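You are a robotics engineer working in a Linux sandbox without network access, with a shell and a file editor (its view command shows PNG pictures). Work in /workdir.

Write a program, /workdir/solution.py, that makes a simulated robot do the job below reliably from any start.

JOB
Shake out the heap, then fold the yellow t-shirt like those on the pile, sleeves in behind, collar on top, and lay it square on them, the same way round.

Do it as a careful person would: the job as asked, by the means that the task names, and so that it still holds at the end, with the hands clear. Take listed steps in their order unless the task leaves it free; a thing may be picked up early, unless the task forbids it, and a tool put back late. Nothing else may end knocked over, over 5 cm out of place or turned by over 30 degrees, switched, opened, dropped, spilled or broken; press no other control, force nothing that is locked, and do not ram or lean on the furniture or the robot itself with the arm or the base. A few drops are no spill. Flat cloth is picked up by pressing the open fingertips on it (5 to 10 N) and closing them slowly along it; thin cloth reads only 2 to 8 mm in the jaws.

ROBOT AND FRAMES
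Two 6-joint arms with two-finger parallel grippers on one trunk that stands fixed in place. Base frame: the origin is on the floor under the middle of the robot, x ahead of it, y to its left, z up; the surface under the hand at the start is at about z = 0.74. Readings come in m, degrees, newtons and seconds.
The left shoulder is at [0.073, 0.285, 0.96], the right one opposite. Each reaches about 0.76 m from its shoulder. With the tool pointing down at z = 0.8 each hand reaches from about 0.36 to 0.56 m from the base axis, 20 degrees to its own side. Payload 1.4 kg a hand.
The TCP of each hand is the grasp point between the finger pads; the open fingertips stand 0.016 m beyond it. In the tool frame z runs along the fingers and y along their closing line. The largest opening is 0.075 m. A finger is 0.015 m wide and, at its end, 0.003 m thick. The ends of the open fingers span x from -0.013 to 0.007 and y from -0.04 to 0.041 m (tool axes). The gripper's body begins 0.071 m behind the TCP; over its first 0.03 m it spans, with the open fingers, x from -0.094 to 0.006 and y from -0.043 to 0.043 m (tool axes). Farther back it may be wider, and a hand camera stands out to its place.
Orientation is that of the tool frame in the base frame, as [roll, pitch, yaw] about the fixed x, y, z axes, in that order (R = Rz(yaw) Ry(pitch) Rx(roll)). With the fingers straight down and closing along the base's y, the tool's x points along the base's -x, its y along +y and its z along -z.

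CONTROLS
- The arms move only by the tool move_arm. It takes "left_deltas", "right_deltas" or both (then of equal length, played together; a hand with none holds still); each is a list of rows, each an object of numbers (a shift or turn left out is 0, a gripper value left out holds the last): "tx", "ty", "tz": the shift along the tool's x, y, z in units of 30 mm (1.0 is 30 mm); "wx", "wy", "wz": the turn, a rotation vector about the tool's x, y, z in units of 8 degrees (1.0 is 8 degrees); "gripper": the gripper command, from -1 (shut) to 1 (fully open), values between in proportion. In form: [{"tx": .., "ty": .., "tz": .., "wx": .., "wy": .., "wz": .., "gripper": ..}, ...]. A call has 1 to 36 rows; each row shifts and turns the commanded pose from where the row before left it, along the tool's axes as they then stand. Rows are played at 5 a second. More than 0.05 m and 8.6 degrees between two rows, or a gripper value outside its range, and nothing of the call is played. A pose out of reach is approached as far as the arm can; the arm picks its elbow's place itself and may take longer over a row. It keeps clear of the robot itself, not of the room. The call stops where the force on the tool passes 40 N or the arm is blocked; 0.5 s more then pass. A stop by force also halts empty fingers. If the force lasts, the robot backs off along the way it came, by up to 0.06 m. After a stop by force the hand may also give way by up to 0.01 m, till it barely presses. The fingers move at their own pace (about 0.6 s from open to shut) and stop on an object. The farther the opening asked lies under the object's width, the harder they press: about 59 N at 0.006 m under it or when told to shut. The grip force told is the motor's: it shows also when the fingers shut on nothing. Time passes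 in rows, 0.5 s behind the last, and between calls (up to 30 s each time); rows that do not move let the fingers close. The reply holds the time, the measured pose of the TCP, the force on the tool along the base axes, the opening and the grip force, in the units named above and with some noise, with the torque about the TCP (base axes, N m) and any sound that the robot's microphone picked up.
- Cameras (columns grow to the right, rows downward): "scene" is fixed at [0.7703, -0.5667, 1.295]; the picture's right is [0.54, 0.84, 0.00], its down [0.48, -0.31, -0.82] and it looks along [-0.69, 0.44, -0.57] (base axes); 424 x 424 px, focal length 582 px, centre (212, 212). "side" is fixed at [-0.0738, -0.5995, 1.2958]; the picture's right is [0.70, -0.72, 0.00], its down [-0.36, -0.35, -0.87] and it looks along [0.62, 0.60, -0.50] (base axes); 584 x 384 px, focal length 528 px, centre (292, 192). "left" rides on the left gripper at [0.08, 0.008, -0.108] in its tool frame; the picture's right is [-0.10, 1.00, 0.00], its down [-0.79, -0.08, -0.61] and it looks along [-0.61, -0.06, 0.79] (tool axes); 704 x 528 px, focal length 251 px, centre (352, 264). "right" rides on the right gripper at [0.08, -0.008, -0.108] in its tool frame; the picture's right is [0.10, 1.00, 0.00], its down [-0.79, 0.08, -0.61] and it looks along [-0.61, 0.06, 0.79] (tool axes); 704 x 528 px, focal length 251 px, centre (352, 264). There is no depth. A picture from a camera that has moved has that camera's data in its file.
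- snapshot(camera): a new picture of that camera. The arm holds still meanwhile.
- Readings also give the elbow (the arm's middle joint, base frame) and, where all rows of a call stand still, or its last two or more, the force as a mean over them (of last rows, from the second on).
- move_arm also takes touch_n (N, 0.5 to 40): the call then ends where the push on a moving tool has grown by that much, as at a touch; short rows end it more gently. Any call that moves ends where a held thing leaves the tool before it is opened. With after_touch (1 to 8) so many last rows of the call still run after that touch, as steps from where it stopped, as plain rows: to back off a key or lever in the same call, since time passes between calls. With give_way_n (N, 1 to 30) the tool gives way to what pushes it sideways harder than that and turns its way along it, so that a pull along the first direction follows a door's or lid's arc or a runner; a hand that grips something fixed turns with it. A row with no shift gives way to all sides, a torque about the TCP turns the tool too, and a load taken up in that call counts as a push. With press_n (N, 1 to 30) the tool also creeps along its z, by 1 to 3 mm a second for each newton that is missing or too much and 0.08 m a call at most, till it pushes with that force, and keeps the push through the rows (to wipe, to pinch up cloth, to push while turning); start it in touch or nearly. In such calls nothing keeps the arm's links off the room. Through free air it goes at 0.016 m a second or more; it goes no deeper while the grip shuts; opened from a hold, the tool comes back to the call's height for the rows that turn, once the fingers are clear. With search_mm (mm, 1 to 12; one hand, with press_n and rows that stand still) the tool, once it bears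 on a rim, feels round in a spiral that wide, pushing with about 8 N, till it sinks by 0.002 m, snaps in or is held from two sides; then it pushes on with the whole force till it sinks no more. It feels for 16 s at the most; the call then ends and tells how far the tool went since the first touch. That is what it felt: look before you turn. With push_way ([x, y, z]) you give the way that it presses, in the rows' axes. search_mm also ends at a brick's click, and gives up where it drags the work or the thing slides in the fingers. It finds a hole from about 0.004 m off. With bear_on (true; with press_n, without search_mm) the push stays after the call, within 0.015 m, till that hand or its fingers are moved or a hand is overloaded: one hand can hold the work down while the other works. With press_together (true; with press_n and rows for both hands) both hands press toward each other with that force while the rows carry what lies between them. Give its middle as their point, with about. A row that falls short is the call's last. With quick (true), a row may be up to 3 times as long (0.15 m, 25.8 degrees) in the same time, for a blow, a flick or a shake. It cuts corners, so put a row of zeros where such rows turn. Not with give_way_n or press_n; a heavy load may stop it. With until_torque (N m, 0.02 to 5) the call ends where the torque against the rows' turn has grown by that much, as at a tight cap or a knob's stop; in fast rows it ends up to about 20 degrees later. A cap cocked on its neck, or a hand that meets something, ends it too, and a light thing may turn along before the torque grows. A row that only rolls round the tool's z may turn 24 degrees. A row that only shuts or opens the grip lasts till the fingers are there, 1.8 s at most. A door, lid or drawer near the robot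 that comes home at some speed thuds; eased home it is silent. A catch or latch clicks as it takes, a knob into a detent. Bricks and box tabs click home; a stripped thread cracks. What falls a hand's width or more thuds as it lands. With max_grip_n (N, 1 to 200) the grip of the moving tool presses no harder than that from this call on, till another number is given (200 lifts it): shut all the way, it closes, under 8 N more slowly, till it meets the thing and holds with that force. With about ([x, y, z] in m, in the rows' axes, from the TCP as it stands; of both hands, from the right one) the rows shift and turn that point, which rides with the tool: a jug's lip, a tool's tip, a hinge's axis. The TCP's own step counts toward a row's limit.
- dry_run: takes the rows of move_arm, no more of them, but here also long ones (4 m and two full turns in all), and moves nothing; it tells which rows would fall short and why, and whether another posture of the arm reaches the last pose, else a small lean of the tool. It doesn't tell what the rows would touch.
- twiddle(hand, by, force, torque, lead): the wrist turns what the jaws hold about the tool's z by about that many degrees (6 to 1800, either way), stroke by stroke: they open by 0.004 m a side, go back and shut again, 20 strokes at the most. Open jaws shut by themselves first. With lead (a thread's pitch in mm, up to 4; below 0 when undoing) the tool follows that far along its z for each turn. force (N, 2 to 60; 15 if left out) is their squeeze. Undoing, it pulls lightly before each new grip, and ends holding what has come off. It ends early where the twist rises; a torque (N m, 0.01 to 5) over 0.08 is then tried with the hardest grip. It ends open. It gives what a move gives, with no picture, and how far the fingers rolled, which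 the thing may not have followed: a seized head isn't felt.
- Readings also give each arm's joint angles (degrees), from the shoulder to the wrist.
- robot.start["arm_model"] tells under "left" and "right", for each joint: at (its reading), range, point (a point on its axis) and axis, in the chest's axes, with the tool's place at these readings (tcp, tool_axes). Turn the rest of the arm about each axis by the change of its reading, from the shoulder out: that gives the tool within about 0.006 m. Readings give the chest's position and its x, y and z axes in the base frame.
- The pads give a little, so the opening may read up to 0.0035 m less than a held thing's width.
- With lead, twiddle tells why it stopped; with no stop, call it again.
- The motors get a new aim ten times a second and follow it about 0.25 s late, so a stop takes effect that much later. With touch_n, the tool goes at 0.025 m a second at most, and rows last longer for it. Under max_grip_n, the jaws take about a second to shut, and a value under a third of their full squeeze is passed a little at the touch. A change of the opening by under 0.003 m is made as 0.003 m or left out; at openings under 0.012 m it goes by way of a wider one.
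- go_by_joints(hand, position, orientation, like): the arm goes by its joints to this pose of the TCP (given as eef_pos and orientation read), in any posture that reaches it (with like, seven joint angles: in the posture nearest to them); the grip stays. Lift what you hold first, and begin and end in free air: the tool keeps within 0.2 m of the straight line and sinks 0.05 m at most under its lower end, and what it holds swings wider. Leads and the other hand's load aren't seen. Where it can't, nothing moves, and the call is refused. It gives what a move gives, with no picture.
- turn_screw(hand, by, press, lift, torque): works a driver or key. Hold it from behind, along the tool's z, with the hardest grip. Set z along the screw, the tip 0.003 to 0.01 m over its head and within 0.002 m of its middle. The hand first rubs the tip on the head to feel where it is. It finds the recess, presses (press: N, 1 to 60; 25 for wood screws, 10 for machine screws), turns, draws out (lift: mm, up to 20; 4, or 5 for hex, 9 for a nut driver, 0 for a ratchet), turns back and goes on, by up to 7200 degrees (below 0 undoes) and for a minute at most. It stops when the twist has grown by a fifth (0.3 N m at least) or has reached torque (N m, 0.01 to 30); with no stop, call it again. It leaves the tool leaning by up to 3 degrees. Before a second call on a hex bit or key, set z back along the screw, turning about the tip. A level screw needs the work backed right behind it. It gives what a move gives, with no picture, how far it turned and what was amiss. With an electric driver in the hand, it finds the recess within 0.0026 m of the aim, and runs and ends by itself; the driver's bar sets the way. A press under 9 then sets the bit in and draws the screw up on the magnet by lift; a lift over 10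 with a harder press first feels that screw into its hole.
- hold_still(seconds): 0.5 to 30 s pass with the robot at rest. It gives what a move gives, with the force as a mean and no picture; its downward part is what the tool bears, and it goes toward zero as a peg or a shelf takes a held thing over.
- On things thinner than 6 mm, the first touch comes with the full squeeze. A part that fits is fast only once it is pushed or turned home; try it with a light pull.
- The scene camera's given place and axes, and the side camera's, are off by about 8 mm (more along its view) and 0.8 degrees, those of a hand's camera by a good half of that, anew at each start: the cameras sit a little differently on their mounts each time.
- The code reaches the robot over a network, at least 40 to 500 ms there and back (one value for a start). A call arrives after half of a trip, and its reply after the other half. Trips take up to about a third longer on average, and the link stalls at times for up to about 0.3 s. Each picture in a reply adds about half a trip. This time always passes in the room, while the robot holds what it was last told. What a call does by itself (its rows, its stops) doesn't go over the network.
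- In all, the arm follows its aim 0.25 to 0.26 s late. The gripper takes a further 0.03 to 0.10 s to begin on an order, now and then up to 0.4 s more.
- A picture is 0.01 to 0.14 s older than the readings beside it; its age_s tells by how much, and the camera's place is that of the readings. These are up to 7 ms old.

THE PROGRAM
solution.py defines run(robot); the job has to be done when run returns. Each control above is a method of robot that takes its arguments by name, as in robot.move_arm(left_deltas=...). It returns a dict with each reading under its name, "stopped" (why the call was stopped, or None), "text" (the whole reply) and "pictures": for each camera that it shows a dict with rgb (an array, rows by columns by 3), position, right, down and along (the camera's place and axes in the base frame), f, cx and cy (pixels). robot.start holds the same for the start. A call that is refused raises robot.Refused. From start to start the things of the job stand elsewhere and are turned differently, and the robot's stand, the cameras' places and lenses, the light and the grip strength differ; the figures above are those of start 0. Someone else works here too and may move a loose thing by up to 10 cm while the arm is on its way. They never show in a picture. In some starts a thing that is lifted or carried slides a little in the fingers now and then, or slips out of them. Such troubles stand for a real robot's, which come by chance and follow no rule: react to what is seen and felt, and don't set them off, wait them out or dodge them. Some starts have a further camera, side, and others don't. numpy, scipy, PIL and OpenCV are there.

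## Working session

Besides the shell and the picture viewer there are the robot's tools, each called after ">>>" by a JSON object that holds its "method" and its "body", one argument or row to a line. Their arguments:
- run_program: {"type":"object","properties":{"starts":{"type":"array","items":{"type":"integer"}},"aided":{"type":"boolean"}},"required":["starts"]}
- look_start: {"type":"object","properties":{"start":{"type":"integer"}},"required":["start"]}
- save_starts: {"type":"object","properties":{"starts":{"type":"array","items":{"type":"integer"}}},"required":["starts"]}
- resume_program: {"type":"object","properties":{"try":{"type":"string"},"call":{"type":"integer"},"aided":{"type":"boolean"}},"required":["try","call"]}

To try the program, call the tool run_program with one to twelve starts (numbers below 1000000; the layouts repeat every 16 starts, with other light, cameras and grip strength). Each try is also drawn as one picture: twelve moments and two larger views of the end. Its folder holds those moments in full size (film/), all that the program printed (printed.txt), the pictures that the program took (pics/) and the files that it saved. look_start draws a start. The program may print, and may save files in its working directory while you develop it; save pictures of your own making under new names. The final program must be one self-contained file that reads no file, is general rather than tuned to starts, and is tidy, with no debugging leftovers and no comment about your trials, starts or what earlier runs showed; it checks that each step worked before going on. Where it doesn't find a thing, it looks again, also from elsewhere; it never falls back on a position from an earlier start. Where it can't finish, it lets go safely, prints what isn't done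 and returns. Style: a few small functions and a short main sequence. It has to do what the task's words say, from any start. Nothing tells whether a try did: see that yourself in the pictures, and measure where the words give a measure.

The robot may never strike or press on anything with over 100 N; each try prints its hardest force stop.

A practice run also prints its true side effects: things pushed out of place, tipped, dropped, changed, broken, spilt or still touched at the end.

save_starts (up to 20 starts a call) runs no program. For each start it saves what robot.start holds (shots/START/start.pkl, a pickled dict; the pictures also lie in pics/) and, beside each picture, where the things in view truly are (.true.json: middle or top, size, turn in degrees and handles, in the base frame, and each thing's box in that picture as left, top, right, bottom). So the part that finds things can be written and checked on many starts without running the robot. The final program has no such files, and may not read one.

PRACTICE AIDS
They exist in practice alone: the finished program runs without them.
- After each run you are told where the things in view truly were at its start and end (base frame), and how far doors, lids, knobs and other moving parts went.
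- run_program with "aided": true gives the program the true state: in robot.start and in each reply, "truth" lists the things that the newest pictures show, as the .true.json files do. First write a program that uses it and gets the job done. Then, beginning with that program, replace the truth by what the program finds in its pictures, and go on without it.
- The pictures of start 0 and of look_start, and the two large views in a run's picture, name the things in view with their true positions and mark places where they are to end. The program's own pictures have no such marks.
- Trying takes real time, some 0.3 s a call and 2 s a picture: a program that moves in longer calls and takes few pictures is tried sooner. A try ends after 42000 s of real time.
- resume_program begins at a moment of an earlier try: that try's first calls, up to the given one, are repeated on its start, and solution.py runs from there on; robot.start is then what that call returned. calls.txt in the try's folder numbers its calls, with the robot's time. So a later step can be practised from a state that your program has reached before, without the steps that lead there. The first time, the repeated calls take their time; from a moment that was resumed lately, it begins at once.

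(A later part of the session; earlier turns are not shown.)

View /workdir/dev/m2.png

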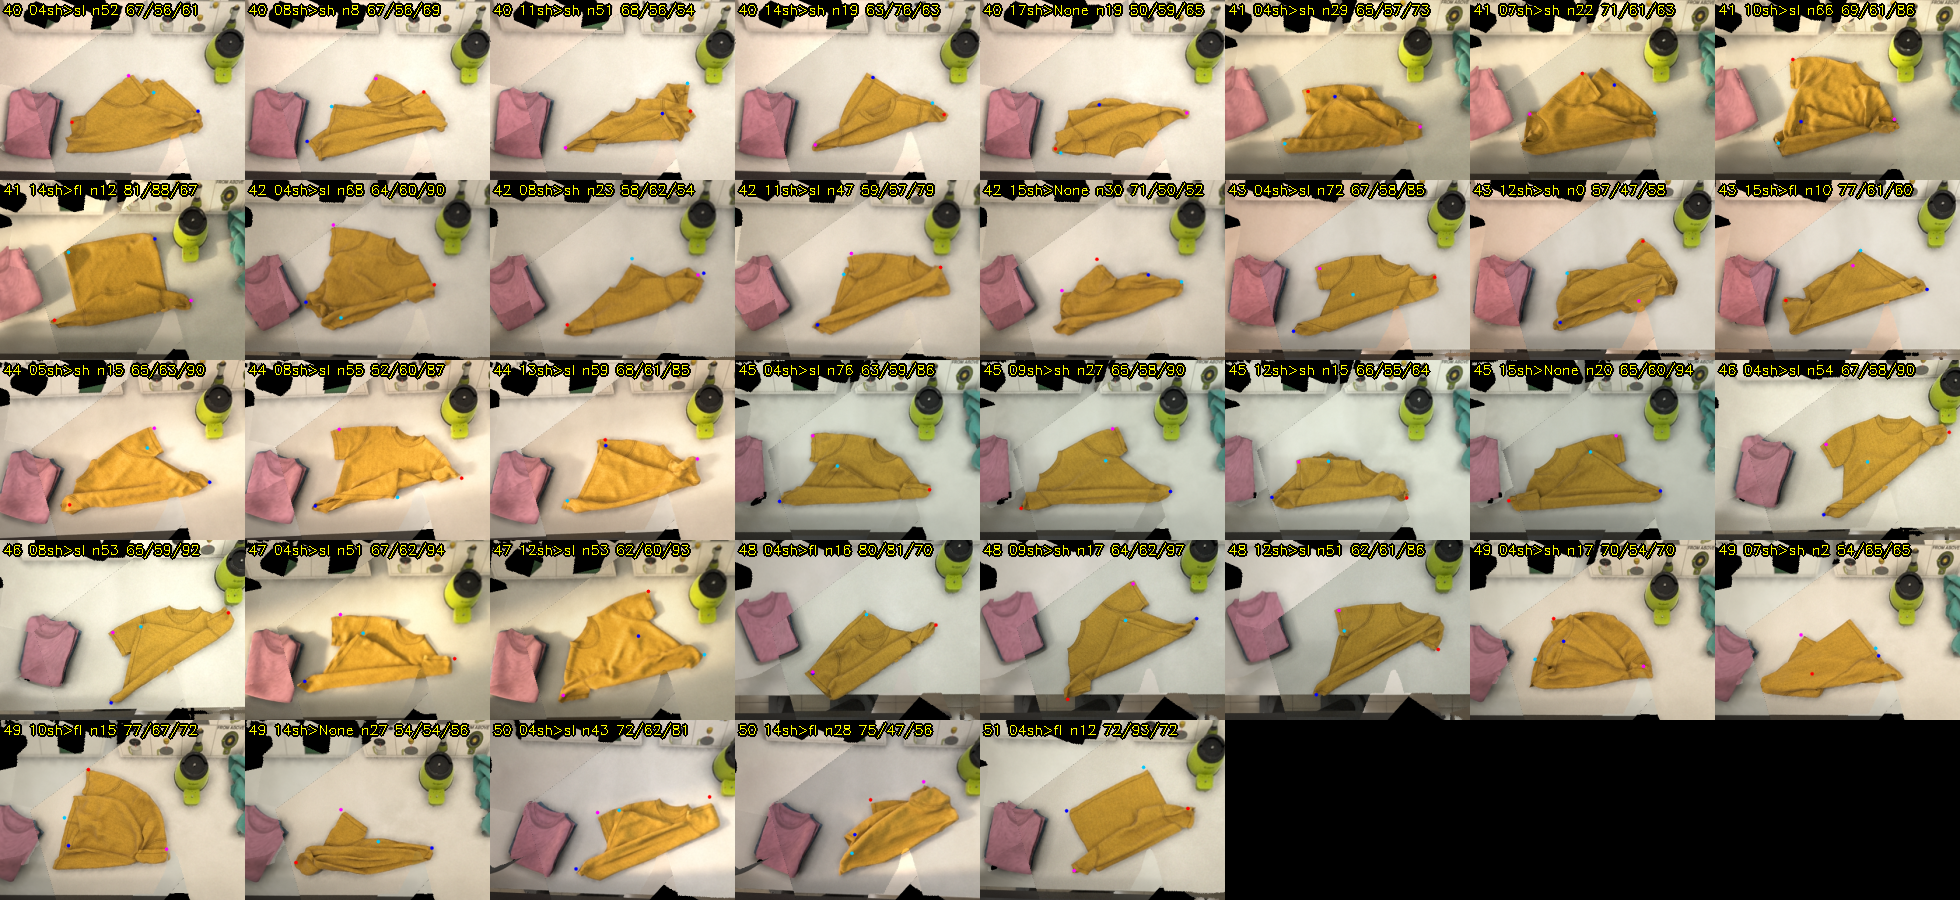

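View /workdir/dev/m1.png

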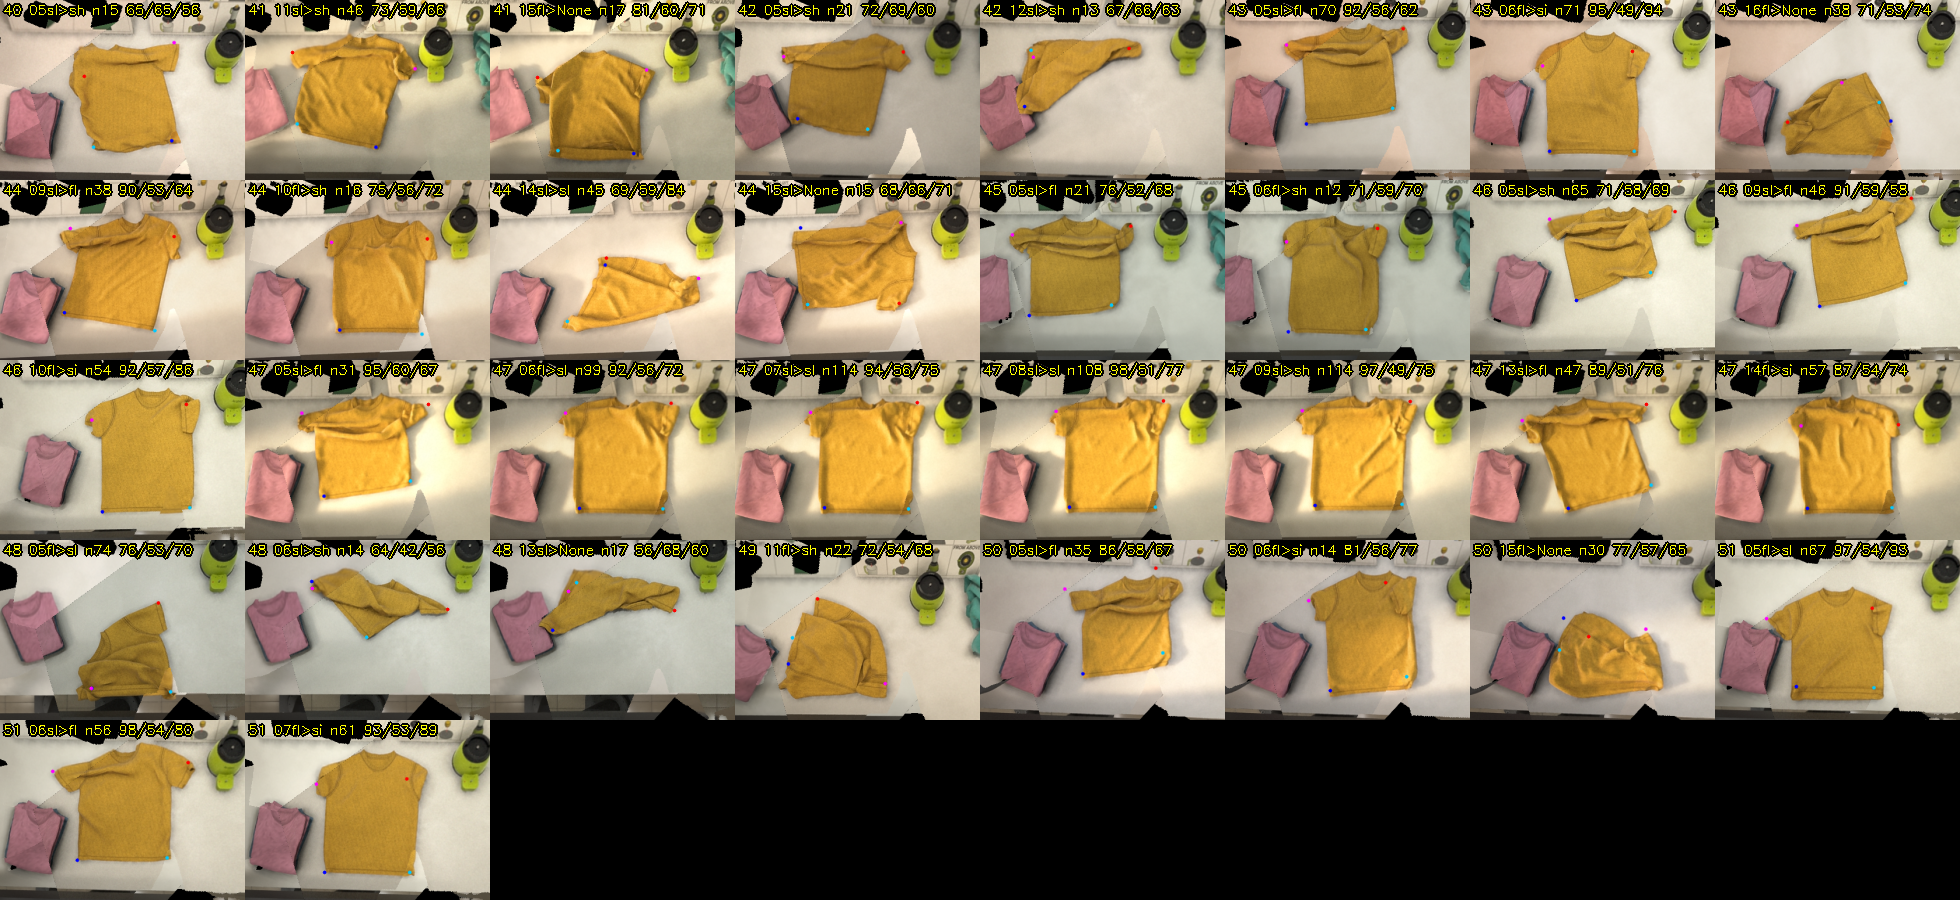

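```bash
cd /workdir && wc -l src/* && cat mk.sh
```

```text
   16 src/a_head.py
  205 src/b_arm.py
   80 src/c_calib.py
  164 src/d_see.py
  204 src/e_scene.py
  160 src/f_handle.py
  237 src/g_job.py
 1066 total
#!/bin/sh
cd /workdir; cat src/[a-g]_*.py dev/dbg.py dev/$1.py > solution.py
```

```bash
cd /workdir && cat src/g_job.py
```

```text
# ---------------------------------------------------------------- the steps of the job

def corner(mask, score, inset):
    """A place just inside the cloth's edge where the score is highest."""
    points = MAP[mask]
    if len(points) < 50:
        raise Interrupted("the cloth is not in sight")
    tip = points[score(points).argmax()]
    return tip + inset * unit(points[abs(points - tip) < 0.04].mean() - tip + 1e-9)


def trailing_end(rig, scene, hand, way, inset):
    view = rig.see(hand)
    DUMP(rig, 'tip', [view])
    rgb, seen = table_map(view)
    return corner(largest_patch(yellow(rgb) & seen), lambda points: (points / way).real - 3 * scene.awkward(hand, points), inset)


def take_trailing_end(rig, scene, hand, way):
    """Pinch the end of the cloth that trails this way from the other hand."""
    above = {hand: rig.pose[hand], **openings([hand], WIDE_OPEN)}
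    for inset in (0.02, 0.027, 0.035):
        try:
            return pinch(rig, scene, {hand: trailing_end(rig, scene, hand, way, inset)}, opening=inset + 0.016)
        except Empty:
            LOG(rig, 'again')
            let_go(rig, scene, [hand])
            rig.move(above)
    raise Empty


def shake_out(rig, scene, failed, side):
    """Hang the shirt from a corner, take its lowest point twice over, and spread it between the hands.

    The right hand ends with the side that it began at, so beginning on the left turns the other face up.
    """
    place = scene.best_place([0.25j, -0.25j, 0.3 - 0.17j, 0.3 + 0.17j], 10,
                             {"left": [0.22j, -0.03 + 0.18j, 0.28 + 0.12j], "right": -0.01 - 0.22j}, 0.32 + 0.22j)
    y = place.origin.imag + 0.17
    thin = 1 - cv2.blur(np.float32(scene.shirt), (41, 41))
    rig.move({"left": PARKED["left"]})
    first = corner(scene.shirt, lambda points: read_map(thin, points) + 3 * side * (points * towards(70 * failed)).imag
                   - 20 * scene.awkward("right", points), 0.018)
    pinch(rig, scene, {"right": first}, opening=0.035)
    rig.move(raised({"right": rig.pose["right"]}, 0.04), {"right": [0.37, y - 0.15, 1.05, 25, 0, 0], "speed": 0.35},
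             {"right": [0.35, y - 0.1, 1.385, 82, 0, 0], "speed": 0.4}, quick=True)
    shake(rig, ["right"])
    rig.move({"right": [0.36, y, TABLE + 0.52, 60, 0, 0]},
             {"right": [0.34, y - 0.33, TABLE + 0.2, 30, 0, 0], "left": [0.27, y + 0.04, 0.985, 5, 0, 30]})
    take_trailing_end(rig, scene, "left", 1j)
    rig.move({"right_opening": WIDE_OPEN, "rows": 1}, {"right": [0.25, -0.58, 1.0, 10, 0, 0], **raised({"left": rig.pose["left"]}, 0.15)})
    rig.move({"left": [0.32, -0.2, 1.4, 85, 0, 0], "speed": 0.4}, quick=True)
    shake(rig, ["left"])
    rig.move({"left": [0.32, -0.3, TABLE + 0.53, 75, 0, 0]}, {"left": [0.34, -0.02, TABLE + 0.27, 45, 0, 0]},
             {"right": [0.26, -0.36, 0.985, 5, 0, 0]})
    take_trailing_end(rig, scene, "right", -1j)
    hold = Hold(rig, scene)
    hold.span = 0.38
    hold.move(raised({"right": rig.pose["right"]}, 0.1), hold.step(place.at(0.16), place.way, TABLE + 0.46))
    hold.stretch(0.6)
    shake(rig, HANDS)
    hold.lay(place, (0.32, 0.39), (0.015, 0.08, 0.2), (0, 0.012, 0.1))


def spread_by_sleeves(rig, scene, failed, left, right, side):
    """Take one sleeve's end and the other shoulder, and lay the shirt out with its hem toward the robot."""
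    hem = np.array([0.155j, -0.155j]) - 0.04j * side
    place = scene.best_place([*hem, 0.33 - 0.25j, 0.33 + 0.23j], 5,
                             {"left": [hem[0] - 0.04, hem[0] + 0.02j, 0.26 + 0.24j], "right": [hem[1] - 0.04, 0.3 - 0.25j]}, 0.28 + 0.19j)
    hold = take(rig, scene, left, right, opening=0.036 + 0.005 * failed)
    hold.lift(place.at(0.13), place.way, TABLE + 0.52)
    hold.stretch(0.6)
    shake(rig, HANDS)
    hold.lay(place, (-0.02, 0.41), (0, 0.35, 0.2), (0.26, 0.09, 0.2), (0.28, 0.035, 0.1))


def handiest(scene, hand, places):
    """The first of these places that is easy to pinch, else the least awkward."""
    return places[np.maximum(scene.awkward(hand, np.array(places)) + 0.002 * np.arange(len(places)), 0.015).argmin()]


def hem_corner(scene, hand, hem, inset):
    """A place on the hem, half a pinch or more in from its corner on this hand's side."""
    side = np.sign(hem.way.real) * (1 if hand == "left" else -1)
    end, outward = hem.at(HEM_END.real + 1j * side * HEM_END.imag), hem.way * unit(1j * side - 1)
    tip = corner(scene.seen_by[hand], lambda points: (points / outward).real - 15 * abs(points - end) ** 2, 0)
    return handiest(scene, hand, [scene.edge_from(hand, scene.on_cloth(tip + hem.way * (0.02 - 1j * side * along)), -hem.way)
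                                  + inset * hem.way for along in np.arange(0.016, 0.05, 0.008)])


def lay_flat(rig, scene, failed, left, right, way):
    """Take both corners of the hem and lay the shirt out with its collar away from the robot."""
    shape = [-0.01 + 0.155j, -0.01 - 0.155j, 0.2 - 0.17j, 0.28 - 0.23j, 0.4 - 0.15j, 0.4 + 0.12j, 0.28 + 0.17j]
    place = scene.best_place(shape, 0, {"left": [0.145j, 0.09j], "right": [-0.145j, 0.38 + 0.09j]}, 0.41 + 0.15j)
    hold = take(rig, scene, left + (0.005 - 0.015j) * failed * way, right + 0.005 * failed * way, closing=1j * way, opening=0.045, inward=0.015)
    hold.lift(place.at(0.18), place.way, TABLE + 0.55)
    hold.stretch(0.35, 0.015)
    shake(rig, HANDS)
    PEEK(rig, 'hemhang')
    hold.lay(place, (0.42, 0.44), (0.39, 0.37, 0.2), (0.04, 0.03, 0.2), (0, 0.012, 0.1))


def fold_sides(rig, scene, failed, shirt):
    """Lift the shirt by its left fold line and drape it right and back left, so that both sides go under."""
    left, right = (scene.edge_from("left", shirt.at(-0.32), side * shirt.way) for side in (1j, -1j))
    hem = scene.edge_from("left", left + (right - left) / 4, -shirt.way) + (np.arange(V.get('hi', 0.02), 0.08, 0.002) + 0.02 * failed) * shirt.way
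    hem = hem[scene.awkward("left", hem).argmin()]
    shoulder = scene.edge_from("right", shirt.at(-0.12 + 1j * V.get('su', 0.083)), shirt.way) - (0.012 + 0.005 * failed) * shirt.way
    place = scene.best_place([-0.03 + 0.09j, -0.03 - 0.09j, 0.4 - 0.09j, 0.4 + 0.09j], -10,
                             {"left": [0.09j, 0.18 + 0.09j], "right": [0.36 + 0.09j, 0.18 - 0.09j]}, -0.1j)
    hold = take(rig, scene, hem, shoulder, closing=1j * shirt.way, turning=place.way / shirt.way, opening=0.045)
    hold.lift(place.at(0.18 + 0.066j), 1j * place.way, TABLE + 0.37)
    hold.stretch(hold.span + V.get('as', 0.035), 0.012)

    def over(across, height, lean=0, speed=0.15):
        near, far = place.at(0.18 + np.array([-0.5, 0.5]) * hold.span + 1j * across)
        return hold.steps((near + far) / 2, 1j * unit(far - near), TABLE + height, lean, speed)

    half = np.array(V.get('half', [0.076, 0.077]))
    PEEK(rig, 'sidehang')
    hold.move(*over(0.15 - half, 0.15 + 2 * half, 0, 0.08), *over(-0.02 - half, 2 * half))
    hold.move(*over(0.02 - half, 2 * half - 0.005, 0, 0.1), *over(half - 0.03, 0.04, -30), *over(half, 0.012, -35, 0.06))
    let_go(rig, scene, HANDS)


def fold_onto_pile(rig, scene, failed, strip):
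    """Lift the strip by its middle and lay it on the pile doubled, the collar's half on top."""
    pile, opening = scene.pile, 0.073
    left, right = (scene.edge_from(hand, strip.at(-HALF_LENGTH), side * strip.way) for hand, side in zip(HANDS, (1j, -1j)))
    middle, aside = (left + right) / 2, 1j * strip.way * (max(abs(left - right) / 2 - V.get('inset', 0.03), 0.053) + 0.005 * failed)
    hold = take(rig, scene, middle + aside, middle - aside, closing=strip.way, turning=pile.way / strip.way, opening=opening, lean=V.get('lean', 32))
    hold.span += V.get('more', 0.004)
    hold.lean_in(V.get('in', 6))
    length = HALF_LENGTH + 0.022 - opening / 2
    hold.lift(hold.middle, hold.way, PILE_TOP + length + 0.04)
    hold.move(*hold.steps(pile.at(0.01), pile.way, PILE_TOP + length + 0.03, 0, 0.15))
    rig.wait(1.0)
    WHERE(rig, 'halfhang')
    if V.get('try'): TRYHANG(rig, hold)
    hold.move(*hold.steps(pile.at(0.01), pile.way, PILE_TOP + length + 0.005, 0, 0.06),
              *hold.steps(pile.at(0.025 - length), pile.way, PILE_TOP + 0.04, 15, 0.13),
              *hold.steps(pile.at(0.005 - length), pile.way, PILE_TOP + 0.018, 15, 0.06))
    let_go(rig, scene, HANDS)


def take_off_pile(rig, scene, failed, cloth):
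    """Lift a badly laid shirt off the pile by its thickest part, to begin anew."""
    pinch(rig, scene, {"left": MAP.flat[distance_to(cloth).argmin()]}, height=PILE_TOP + 0.012 - 0.003 * failed)
    rig.move(raised({"left": rig.pose["left"]}, 0.15))
    put_down(rig, scene)


# ---------------------------------------------------------------- choosing the next step

def on_pile(scene):
    """The map of the shirt if it lies on the pile, else None."""
    cloth = largest_patch(yellow(scene.at_height(PILE_TOP + 0.012)))
    if area(cloth & (scene.to_pile > 0.07)) < 0.003 < area(cloth):
        return cloth


def neat(scene, cloth):
    """Whether the shirt covers the pile's outline and no more, with the collar's front showing in the middle."""
    uncovered = pink(scene.at_height(PILE_TOP - 0.007)) & (scene.to_pile > 0.005) & (scene.to_pile < 0.15)
    darkness, centre = neckline(scene.at_height(PILE_TOP + 0.025), scene.pile)
    LOG(RIG[0], 'pile stray %.3f uncovered %.4f neck %.3f' % (stray(outline(cloth), scene.pile, FOLDED), area(uncovered), darkness), np.round(scene.pile.own(centre), 3))
    return (stray(outline(cloth), scene.pile, FOLDED) < V.get('neat', 0.02) and area(uncovered) < 0.002
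            and darkness > 0.037 and abs(scene.pile.own(centre).imag) < 0.025)


def sleeve_grips(scene, top, side):
    """The handiest places at the end of this side's sleeve and on the other shoulder, the left one first."""
    cuff, shoulder = np.linspace(SLEEVE_END, CUFF_END, 6) - 0.005 - 0.016j, np.linspace(SHOULDER_END, NECK, 6)[:4].conj() - 0.017
    lines = (cuff, shoulder) if side > 0 else (shoulder.conj(), cuff.conj())
    return [handiest(scene, hand, [scene.on_cloth(place) for place in top.at(line)]) for hand, line in zip(HANDS, lines)]


def handy(scene, grips):
    return all(scene.awkward(hand, place) < 0.045 for hand, place in zip(HANDS, grips))


def possible_steps(scene):
    """The steps that suit the way the shirt lies on the table, the one nearest to the end first."""
    edge = outline(scene.shirt)
    strip, whole, near_hem = (match(edge, pattern, (-54, 55)) for pattern in (STRIP, FLAT, HEM))
    far_hem = match(edge, HEM, (130, 240))
    top, side = max((match(edge, LEFT_TOP, (-80, 40)), 1), (match(edge, RIGHT_TOP, (10, 100)), -1), (whole, 1), (strip, 0),
                    key=lambda one: one[0].share)
    LOG(RIG[0], 'area %.3f' % area(scene.shirt), *('%s %.2f %d' % (n, f.share, np.angle(f.way, deg=True)) for n, f in dict(whole=whole, near=near_hem, far=far_hem, top=top).items()), 'stray %.3f' % stray(edge, strip, STRIP))
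    collar = scene.collar(top) or area(scene.shirt) > 0.11 and scene.collar(whole)
    if stray(edge, strip, STRIP) < 0.035:
        yield fold_onto_pile, strip._replace(origin=scene.edge_from("right", strip.at(-0.1), strip.way) + 0.011 * strip.way)
    if collar and area(scene.shirt) > 0.105 and near_hem.share > 0.6:
        LOG(RIG[0], 'own', np.round(near_hem.own(collar), 3))
        if abs(near_hem.own(collar).real) < 0.028 and abs(near_hem.own(collar).imag) < 0.06:
            yield fold_sides, Fit(collar, unit(collar - near_hem.at(HEM_END.real)), 1)
    if collar and side and top.share > 0.6 and handy(scene, sleeve_grips(scene, top, side)):
        yield spread_by_sleeves, *sleeve_grips(scene, top, side), side
    hem, inset = max((near_hem, 0.01), (far_hem, 0.004), key=lambda one: one[0].share)
    grips = [hem_corner(scene, hand, hem, inset) for hand in HANDS]
    if hem.share > 0.73 and (collar or top.share < hem.share) and handy(scene, grips):
        yield lay_flat, *grips, hem.way
    yield shake_out, -1 if collar else 1


def next_step(scene, done, failed=()):
    """The next step with its arguments, or None once the shirt lies square on the pile."""
    if not done and not failed:
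        return shake_out, 0
    cloth = on_pile(scene)
    if cloth is not None:
        return None if neat(scene, cloth) else (take_off_pile, cloth)
    return next(step for step in possible_steps(scene) if step[0] is shake_out
                or (step[0] not in done[-1:] and done[-6:].count(step[0]) < 3 and failed.count(step[0]) < 3))


def work(rig, scene):
    done, failed = [], []
    while len(done) < 40 and len(failed) < 9:
        step = [None]
        try:
            if failed:
                put_down(rig, scene)
            scene.look(rig)
            DUMP(rig, 'after_%s' % ('%s!' % (failed[-1] and NAMES[failed[-1].__name__]) if failed else done and NAMES[done[-1].__name__] or None), scene.views)
            step = next_step(scene, done, failed)
            if step is None:
                return True
            if ENOUGH(rig, step[0]): break
            step[0](rig, scene, failed.count(step[0]) % 3, *step[1:])
            done, failed = done + [step[0]], []
        except Interrupted as reason:
            LOG(rig, 'INTERRUPTED', repr(reason))
            failed.append(step[0])
    return False
```

```bash
cd /workdir && cat src/f_handle.py
```

```text
# ---------------------------------------------------------------- handling cloth

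PINCH_OPENING, THINNEST = 0.03, 0.0006


def raised(poses, by):
    return {hand: pose + np.array([0, 0, by, 0, 0, 0]) for hand, pose in poses.items()}


def openings(hands, width):
    return {hand + "_opening": width for hand in hands}


def axes_at(poses):
    return {hand: tool_at(hand, joints_for(hand, pose))[1] for hand, pose in poses.items()}


def way_up(rig, scene, poses, heights):
    """Poses straight above these, turned no more than need be."""
    places, axes = {hand: flat(pose) for hand, pose in poses.items()}, axes_at(poses)
    floor, way = max(pose[2] for pose in poses.values()), [poses]
    for height in heights:
        way.append(postures(rig, scene, places, floor + height, axes, way[-1]))
    return way[1:]


def pressing(rig, hand):
    """The pose at which a hand that touches presses with about 6 N; an arm gives the more, the farther it reaches."""
    pose = rig.pose[hand]
    out = flat(pose) - flat(SHOULDER[hand])
    deeper = np.clip(max(0.009, V.get('press', 0.08) * abs(out) ** 2) - (rig.true_tool(hand)[0][2] - pose[2]), 0, 0.025)
    return pose - deeper * np.array([0.35 * unit(out).real, 0.35 * unit(out).imag, 1, 0, 0, 0])


def pinch(rig, scene, places, closing=None, turning=1, opening=PINCH_OPENING, inward=0, lean=0, height=TABLE):
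    """Press the open fingertips on the cloth and close them along it; two hands may lean and slide toward each other."""
    wanted, ends, middle = {}, {}, np.mean(list(places.values()))
    for hand, place in places.items():
        natural, to_other = 1j * unit(place - flat(SHOULDER[hand])), unit(middle - place + 1e-9)
        way = closing or natural
        wanted[hand] = pointing(way * np.sign((way * np.sqrt(turning + 0j) / natural).real), lean * to_other)
        ends[hand] = place + inward * to_other
    poses = raised(postures(rig, scene, places, height - 0.008, wanted), 0.008)
    shut = postures(rig, scene, ends, height, axes_at(poses), poses) if inward else poses
    top, *way_down = way_up(rig, scene, poses, (0.012, 0.04, 0.08, 0.12))[::-1]
    rig.move(*travel(rig, scene, top, opening), *way_down, {**raised(poses, -0.009), "rows": 2})
    LOG(rig, 'pressed', {h: (round((rig.true_tool(h)[0][2] - rig.pose[h][2]) * 1e3, 1), rig.reading[h + '_wrist_force'][2], poses[h].round(3).tolist()) for h in places})
    pressed = {hand: pressing(rig, hand) for hand in places}

    def closed_to(width):
        sliding = {hand: pressed[hand] + (1 - width / opening) * (shut[hand] - poses[hand]) for hand in places}
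        return {**raised(sliding, 0.05 * width), **openings(places, width), "rows": 2}

    rig.move(*map(closed_to, np.linspace(opening, 0.013, round(opening / 0.01))), {**closed_to(0), "rows": 1}, {"rows": 2}, shut)
    LOG(rig, 'shut', [(h, rig.width(h)) for h in places])
    check_hold(rig, places, 0.0012)


def check_hold(rig, hands, thinnest=THINNEST):
    if min(rig.width(hand) for hand in hands) < thinnest:
        raise Empty


def let_go(rig, scene, hands):
    """Open the fingers and lift them out of the cloth."""
    here = {hand: rig.pose[hand] for hand in hands}
    rig.move({**raised(here, 0.002), **openings(hands, PINCH_OPENING), "rows": 1}, {"rows": 2},
             *way_up(rig, scene, here, (0.015, 0.035, 0.07, 0.105, 0.14)))


def shake(rig, hands):
    top = {hand: rig.pose[hand] for hand in hands}
    rig.move(*[raised(top, -0.11), {}, top, {}] * 2, quick=True)
    check_hold(rig, hands)


class Hold:
    """Both hands holding the cloth. Its way points across the line between them, with the left hand on the left."""

    def __init__(self, rig, scene):
        self.rig, self.scene, self.poses = rig, scene, rig.pose
        left, right = (flat(rig.pose[hand]) for hand in HANDS)
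        self.middle, self.way, self.span = (left + right) / 2, unit(left - right) / 1j, abs(left - right)
        self.height, self.lean = rig.pose["right"][2], 0
        self.twist = {hand: unit(flat(axes[:, 1])) / self.way for hand, axes in axes_at(rig.pose).items()}
        self.sideways = dict.fromkeys(HANDS, 0)

    def lean_in(self, degrees):
        """From now on, point the fingers this much farther toward each other than they are."""
        for (hand, axes), side in zip(axes_at(self.poses).items(), (-1, 1)):
            self.sideways[hand] = np.degrees(np.arcsin((flat(axes[:, 2]) / self.way).imag)) + side * degrees

    def step(self, middle, way, height, lean=0):
        self.middle, self.way, self.height, self.lean = middle, way, height, lean
        places = {"left": middle + 0.5j * way * self.span, "right": middle - 0.5j * way * self.span}
        wanted = {hand: pointing(way * self.twist[hand], way * (lean + 1j * self.sideways[hand])) for hand in HANDS}
        self.poses = postures(self.rig, self.scene, places, height, wanted, self.poses)
        return self.poses

    def steps(self, middle, way, height, lean=0, speed=0.22):
        """Steps of one row each along a straight line; they keep the span while the hands turn."""
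        start, first, low, leaning = self.middle, self.way, self.height, self.lean
        angle = np.angle(way / first, deg=True)
        count = int(max(abs(angle) / 7, np.hypot(abs(middle - start), np.abs(height - low).max()) / (0.2 * speed))) + 1
        return [self.step(start + part * (middle - start), first * towards(part * angle), low + part * (height - low),
                          leaning + part * (lean - leaning)) for part in np.arange(1, count + 1) / count]

    def move(self, *steps, quick=False):
        self.rig.move(*steps, quick=quick)
        check_hold(self.rig, HANDS)

    def lift(self, middle, way, height):
        self.move(*self.steps(self.middle, self.way, self.height + 0.085), *self.steps(middle, way, height))

    def stretch(self, most, by=0.025):
        """Part the hands until the cloth between them is taut."""
        while self.span < most:
            self.span += by
            self.move(self.step(self.middle, self.way, self.height))
            pull = flat(np.subtract(self.rig.reading["right_wrist_force"], self.rig.reading["left_wrist_force"])) / 2
            reached = abs(flat(self.rig.true_tool("left")[0] - self.rig.true_tool("right")[0]))
            LOG(self.rig, 'stretch', round(self.span, 3), round(reached, 3), round((pull / self.way).imag, 1))
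            if (pull / self.way).imag > 3:
                self.span = reached - 0.003
                self.move(self.step(self.middle, self.way, self.height))
                return

    def lay(self, place, above, *path):
        """Draw the hanging cloth down onto the table so that it trails behind the hands, by way of (ahead, height) points."""
        self.move(*self.steps(place.at(above[0]), place.way, TABLE + above[1]), {"rows": 2})
        self.move(*(step for ahead, height, speed in path for step in self.steps(place.at(ahead), place.way, TABLE + height, 20 - 45 * height, speed)))
        PEEK(self.rig, 'low')
        let_go(self.rig, self.scene, HANDS)


def take(rig, scene, left, right, **manner):
    pinch(rig, scene, {"left": left, "right": right}, **manner)
    return Hold(rig, scene)


def back_off(rig, scene):
    """Move the hands up, apart and toward the middle of their reach."""
    places = {hand: flat(pose) + np.clip(0.35 - pose[0], -0.03, 0.03) + 0.04j * (hand == "left") for hand, pose in rig.pose.items()}
    heights = [pose[2] + np.clip(1.1 - pose[2], -0.03, 0.12) for pose in rig.pose.values()]
    rig.move(postures(rig, scene, places, heights, axes_at(rig.pose), rig.pose))


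def put_down(rig, scene):
    """Lower whatever hangs from the hands onto the free table, and let go."""
    holding = [hand for hand in HANDS if THINNEST <= rig.width(hand) < 0.012 and rig.pose[hand][2] > TABLE + 0.12][-1:]
    rig.move({**openings(set(HANDS) - set(holding), 0.04), "rows": 1}, {"rows": 2})
    back_off(rig, scene)
    for hand in holding:
        free = scene.best_place(0.12 + 0.15 * towards(np.arange(0, 360, 45)), 0, dict.fromkeys(HANDS, 0.12), 0.15 - 0.1j).at(0.12)
        rig.move(*travel(rig, scene, {other: PARKED[other] for other in HANDS if other != hand}, 0.04))
        rig.move({hand: [*rig.pose[hand][:2], TABLE + 0.5, 50, 0, 0]}, {hand: [free.real + 0.03, free.imag - 0.06, TABLE + 0.5, 60, 0, 0]},
                 {hand: [free.real, free.imag + 0.03, TABLE + 0.06, 35, 0, 0]})
        let_go(rig, scene, holding)
```

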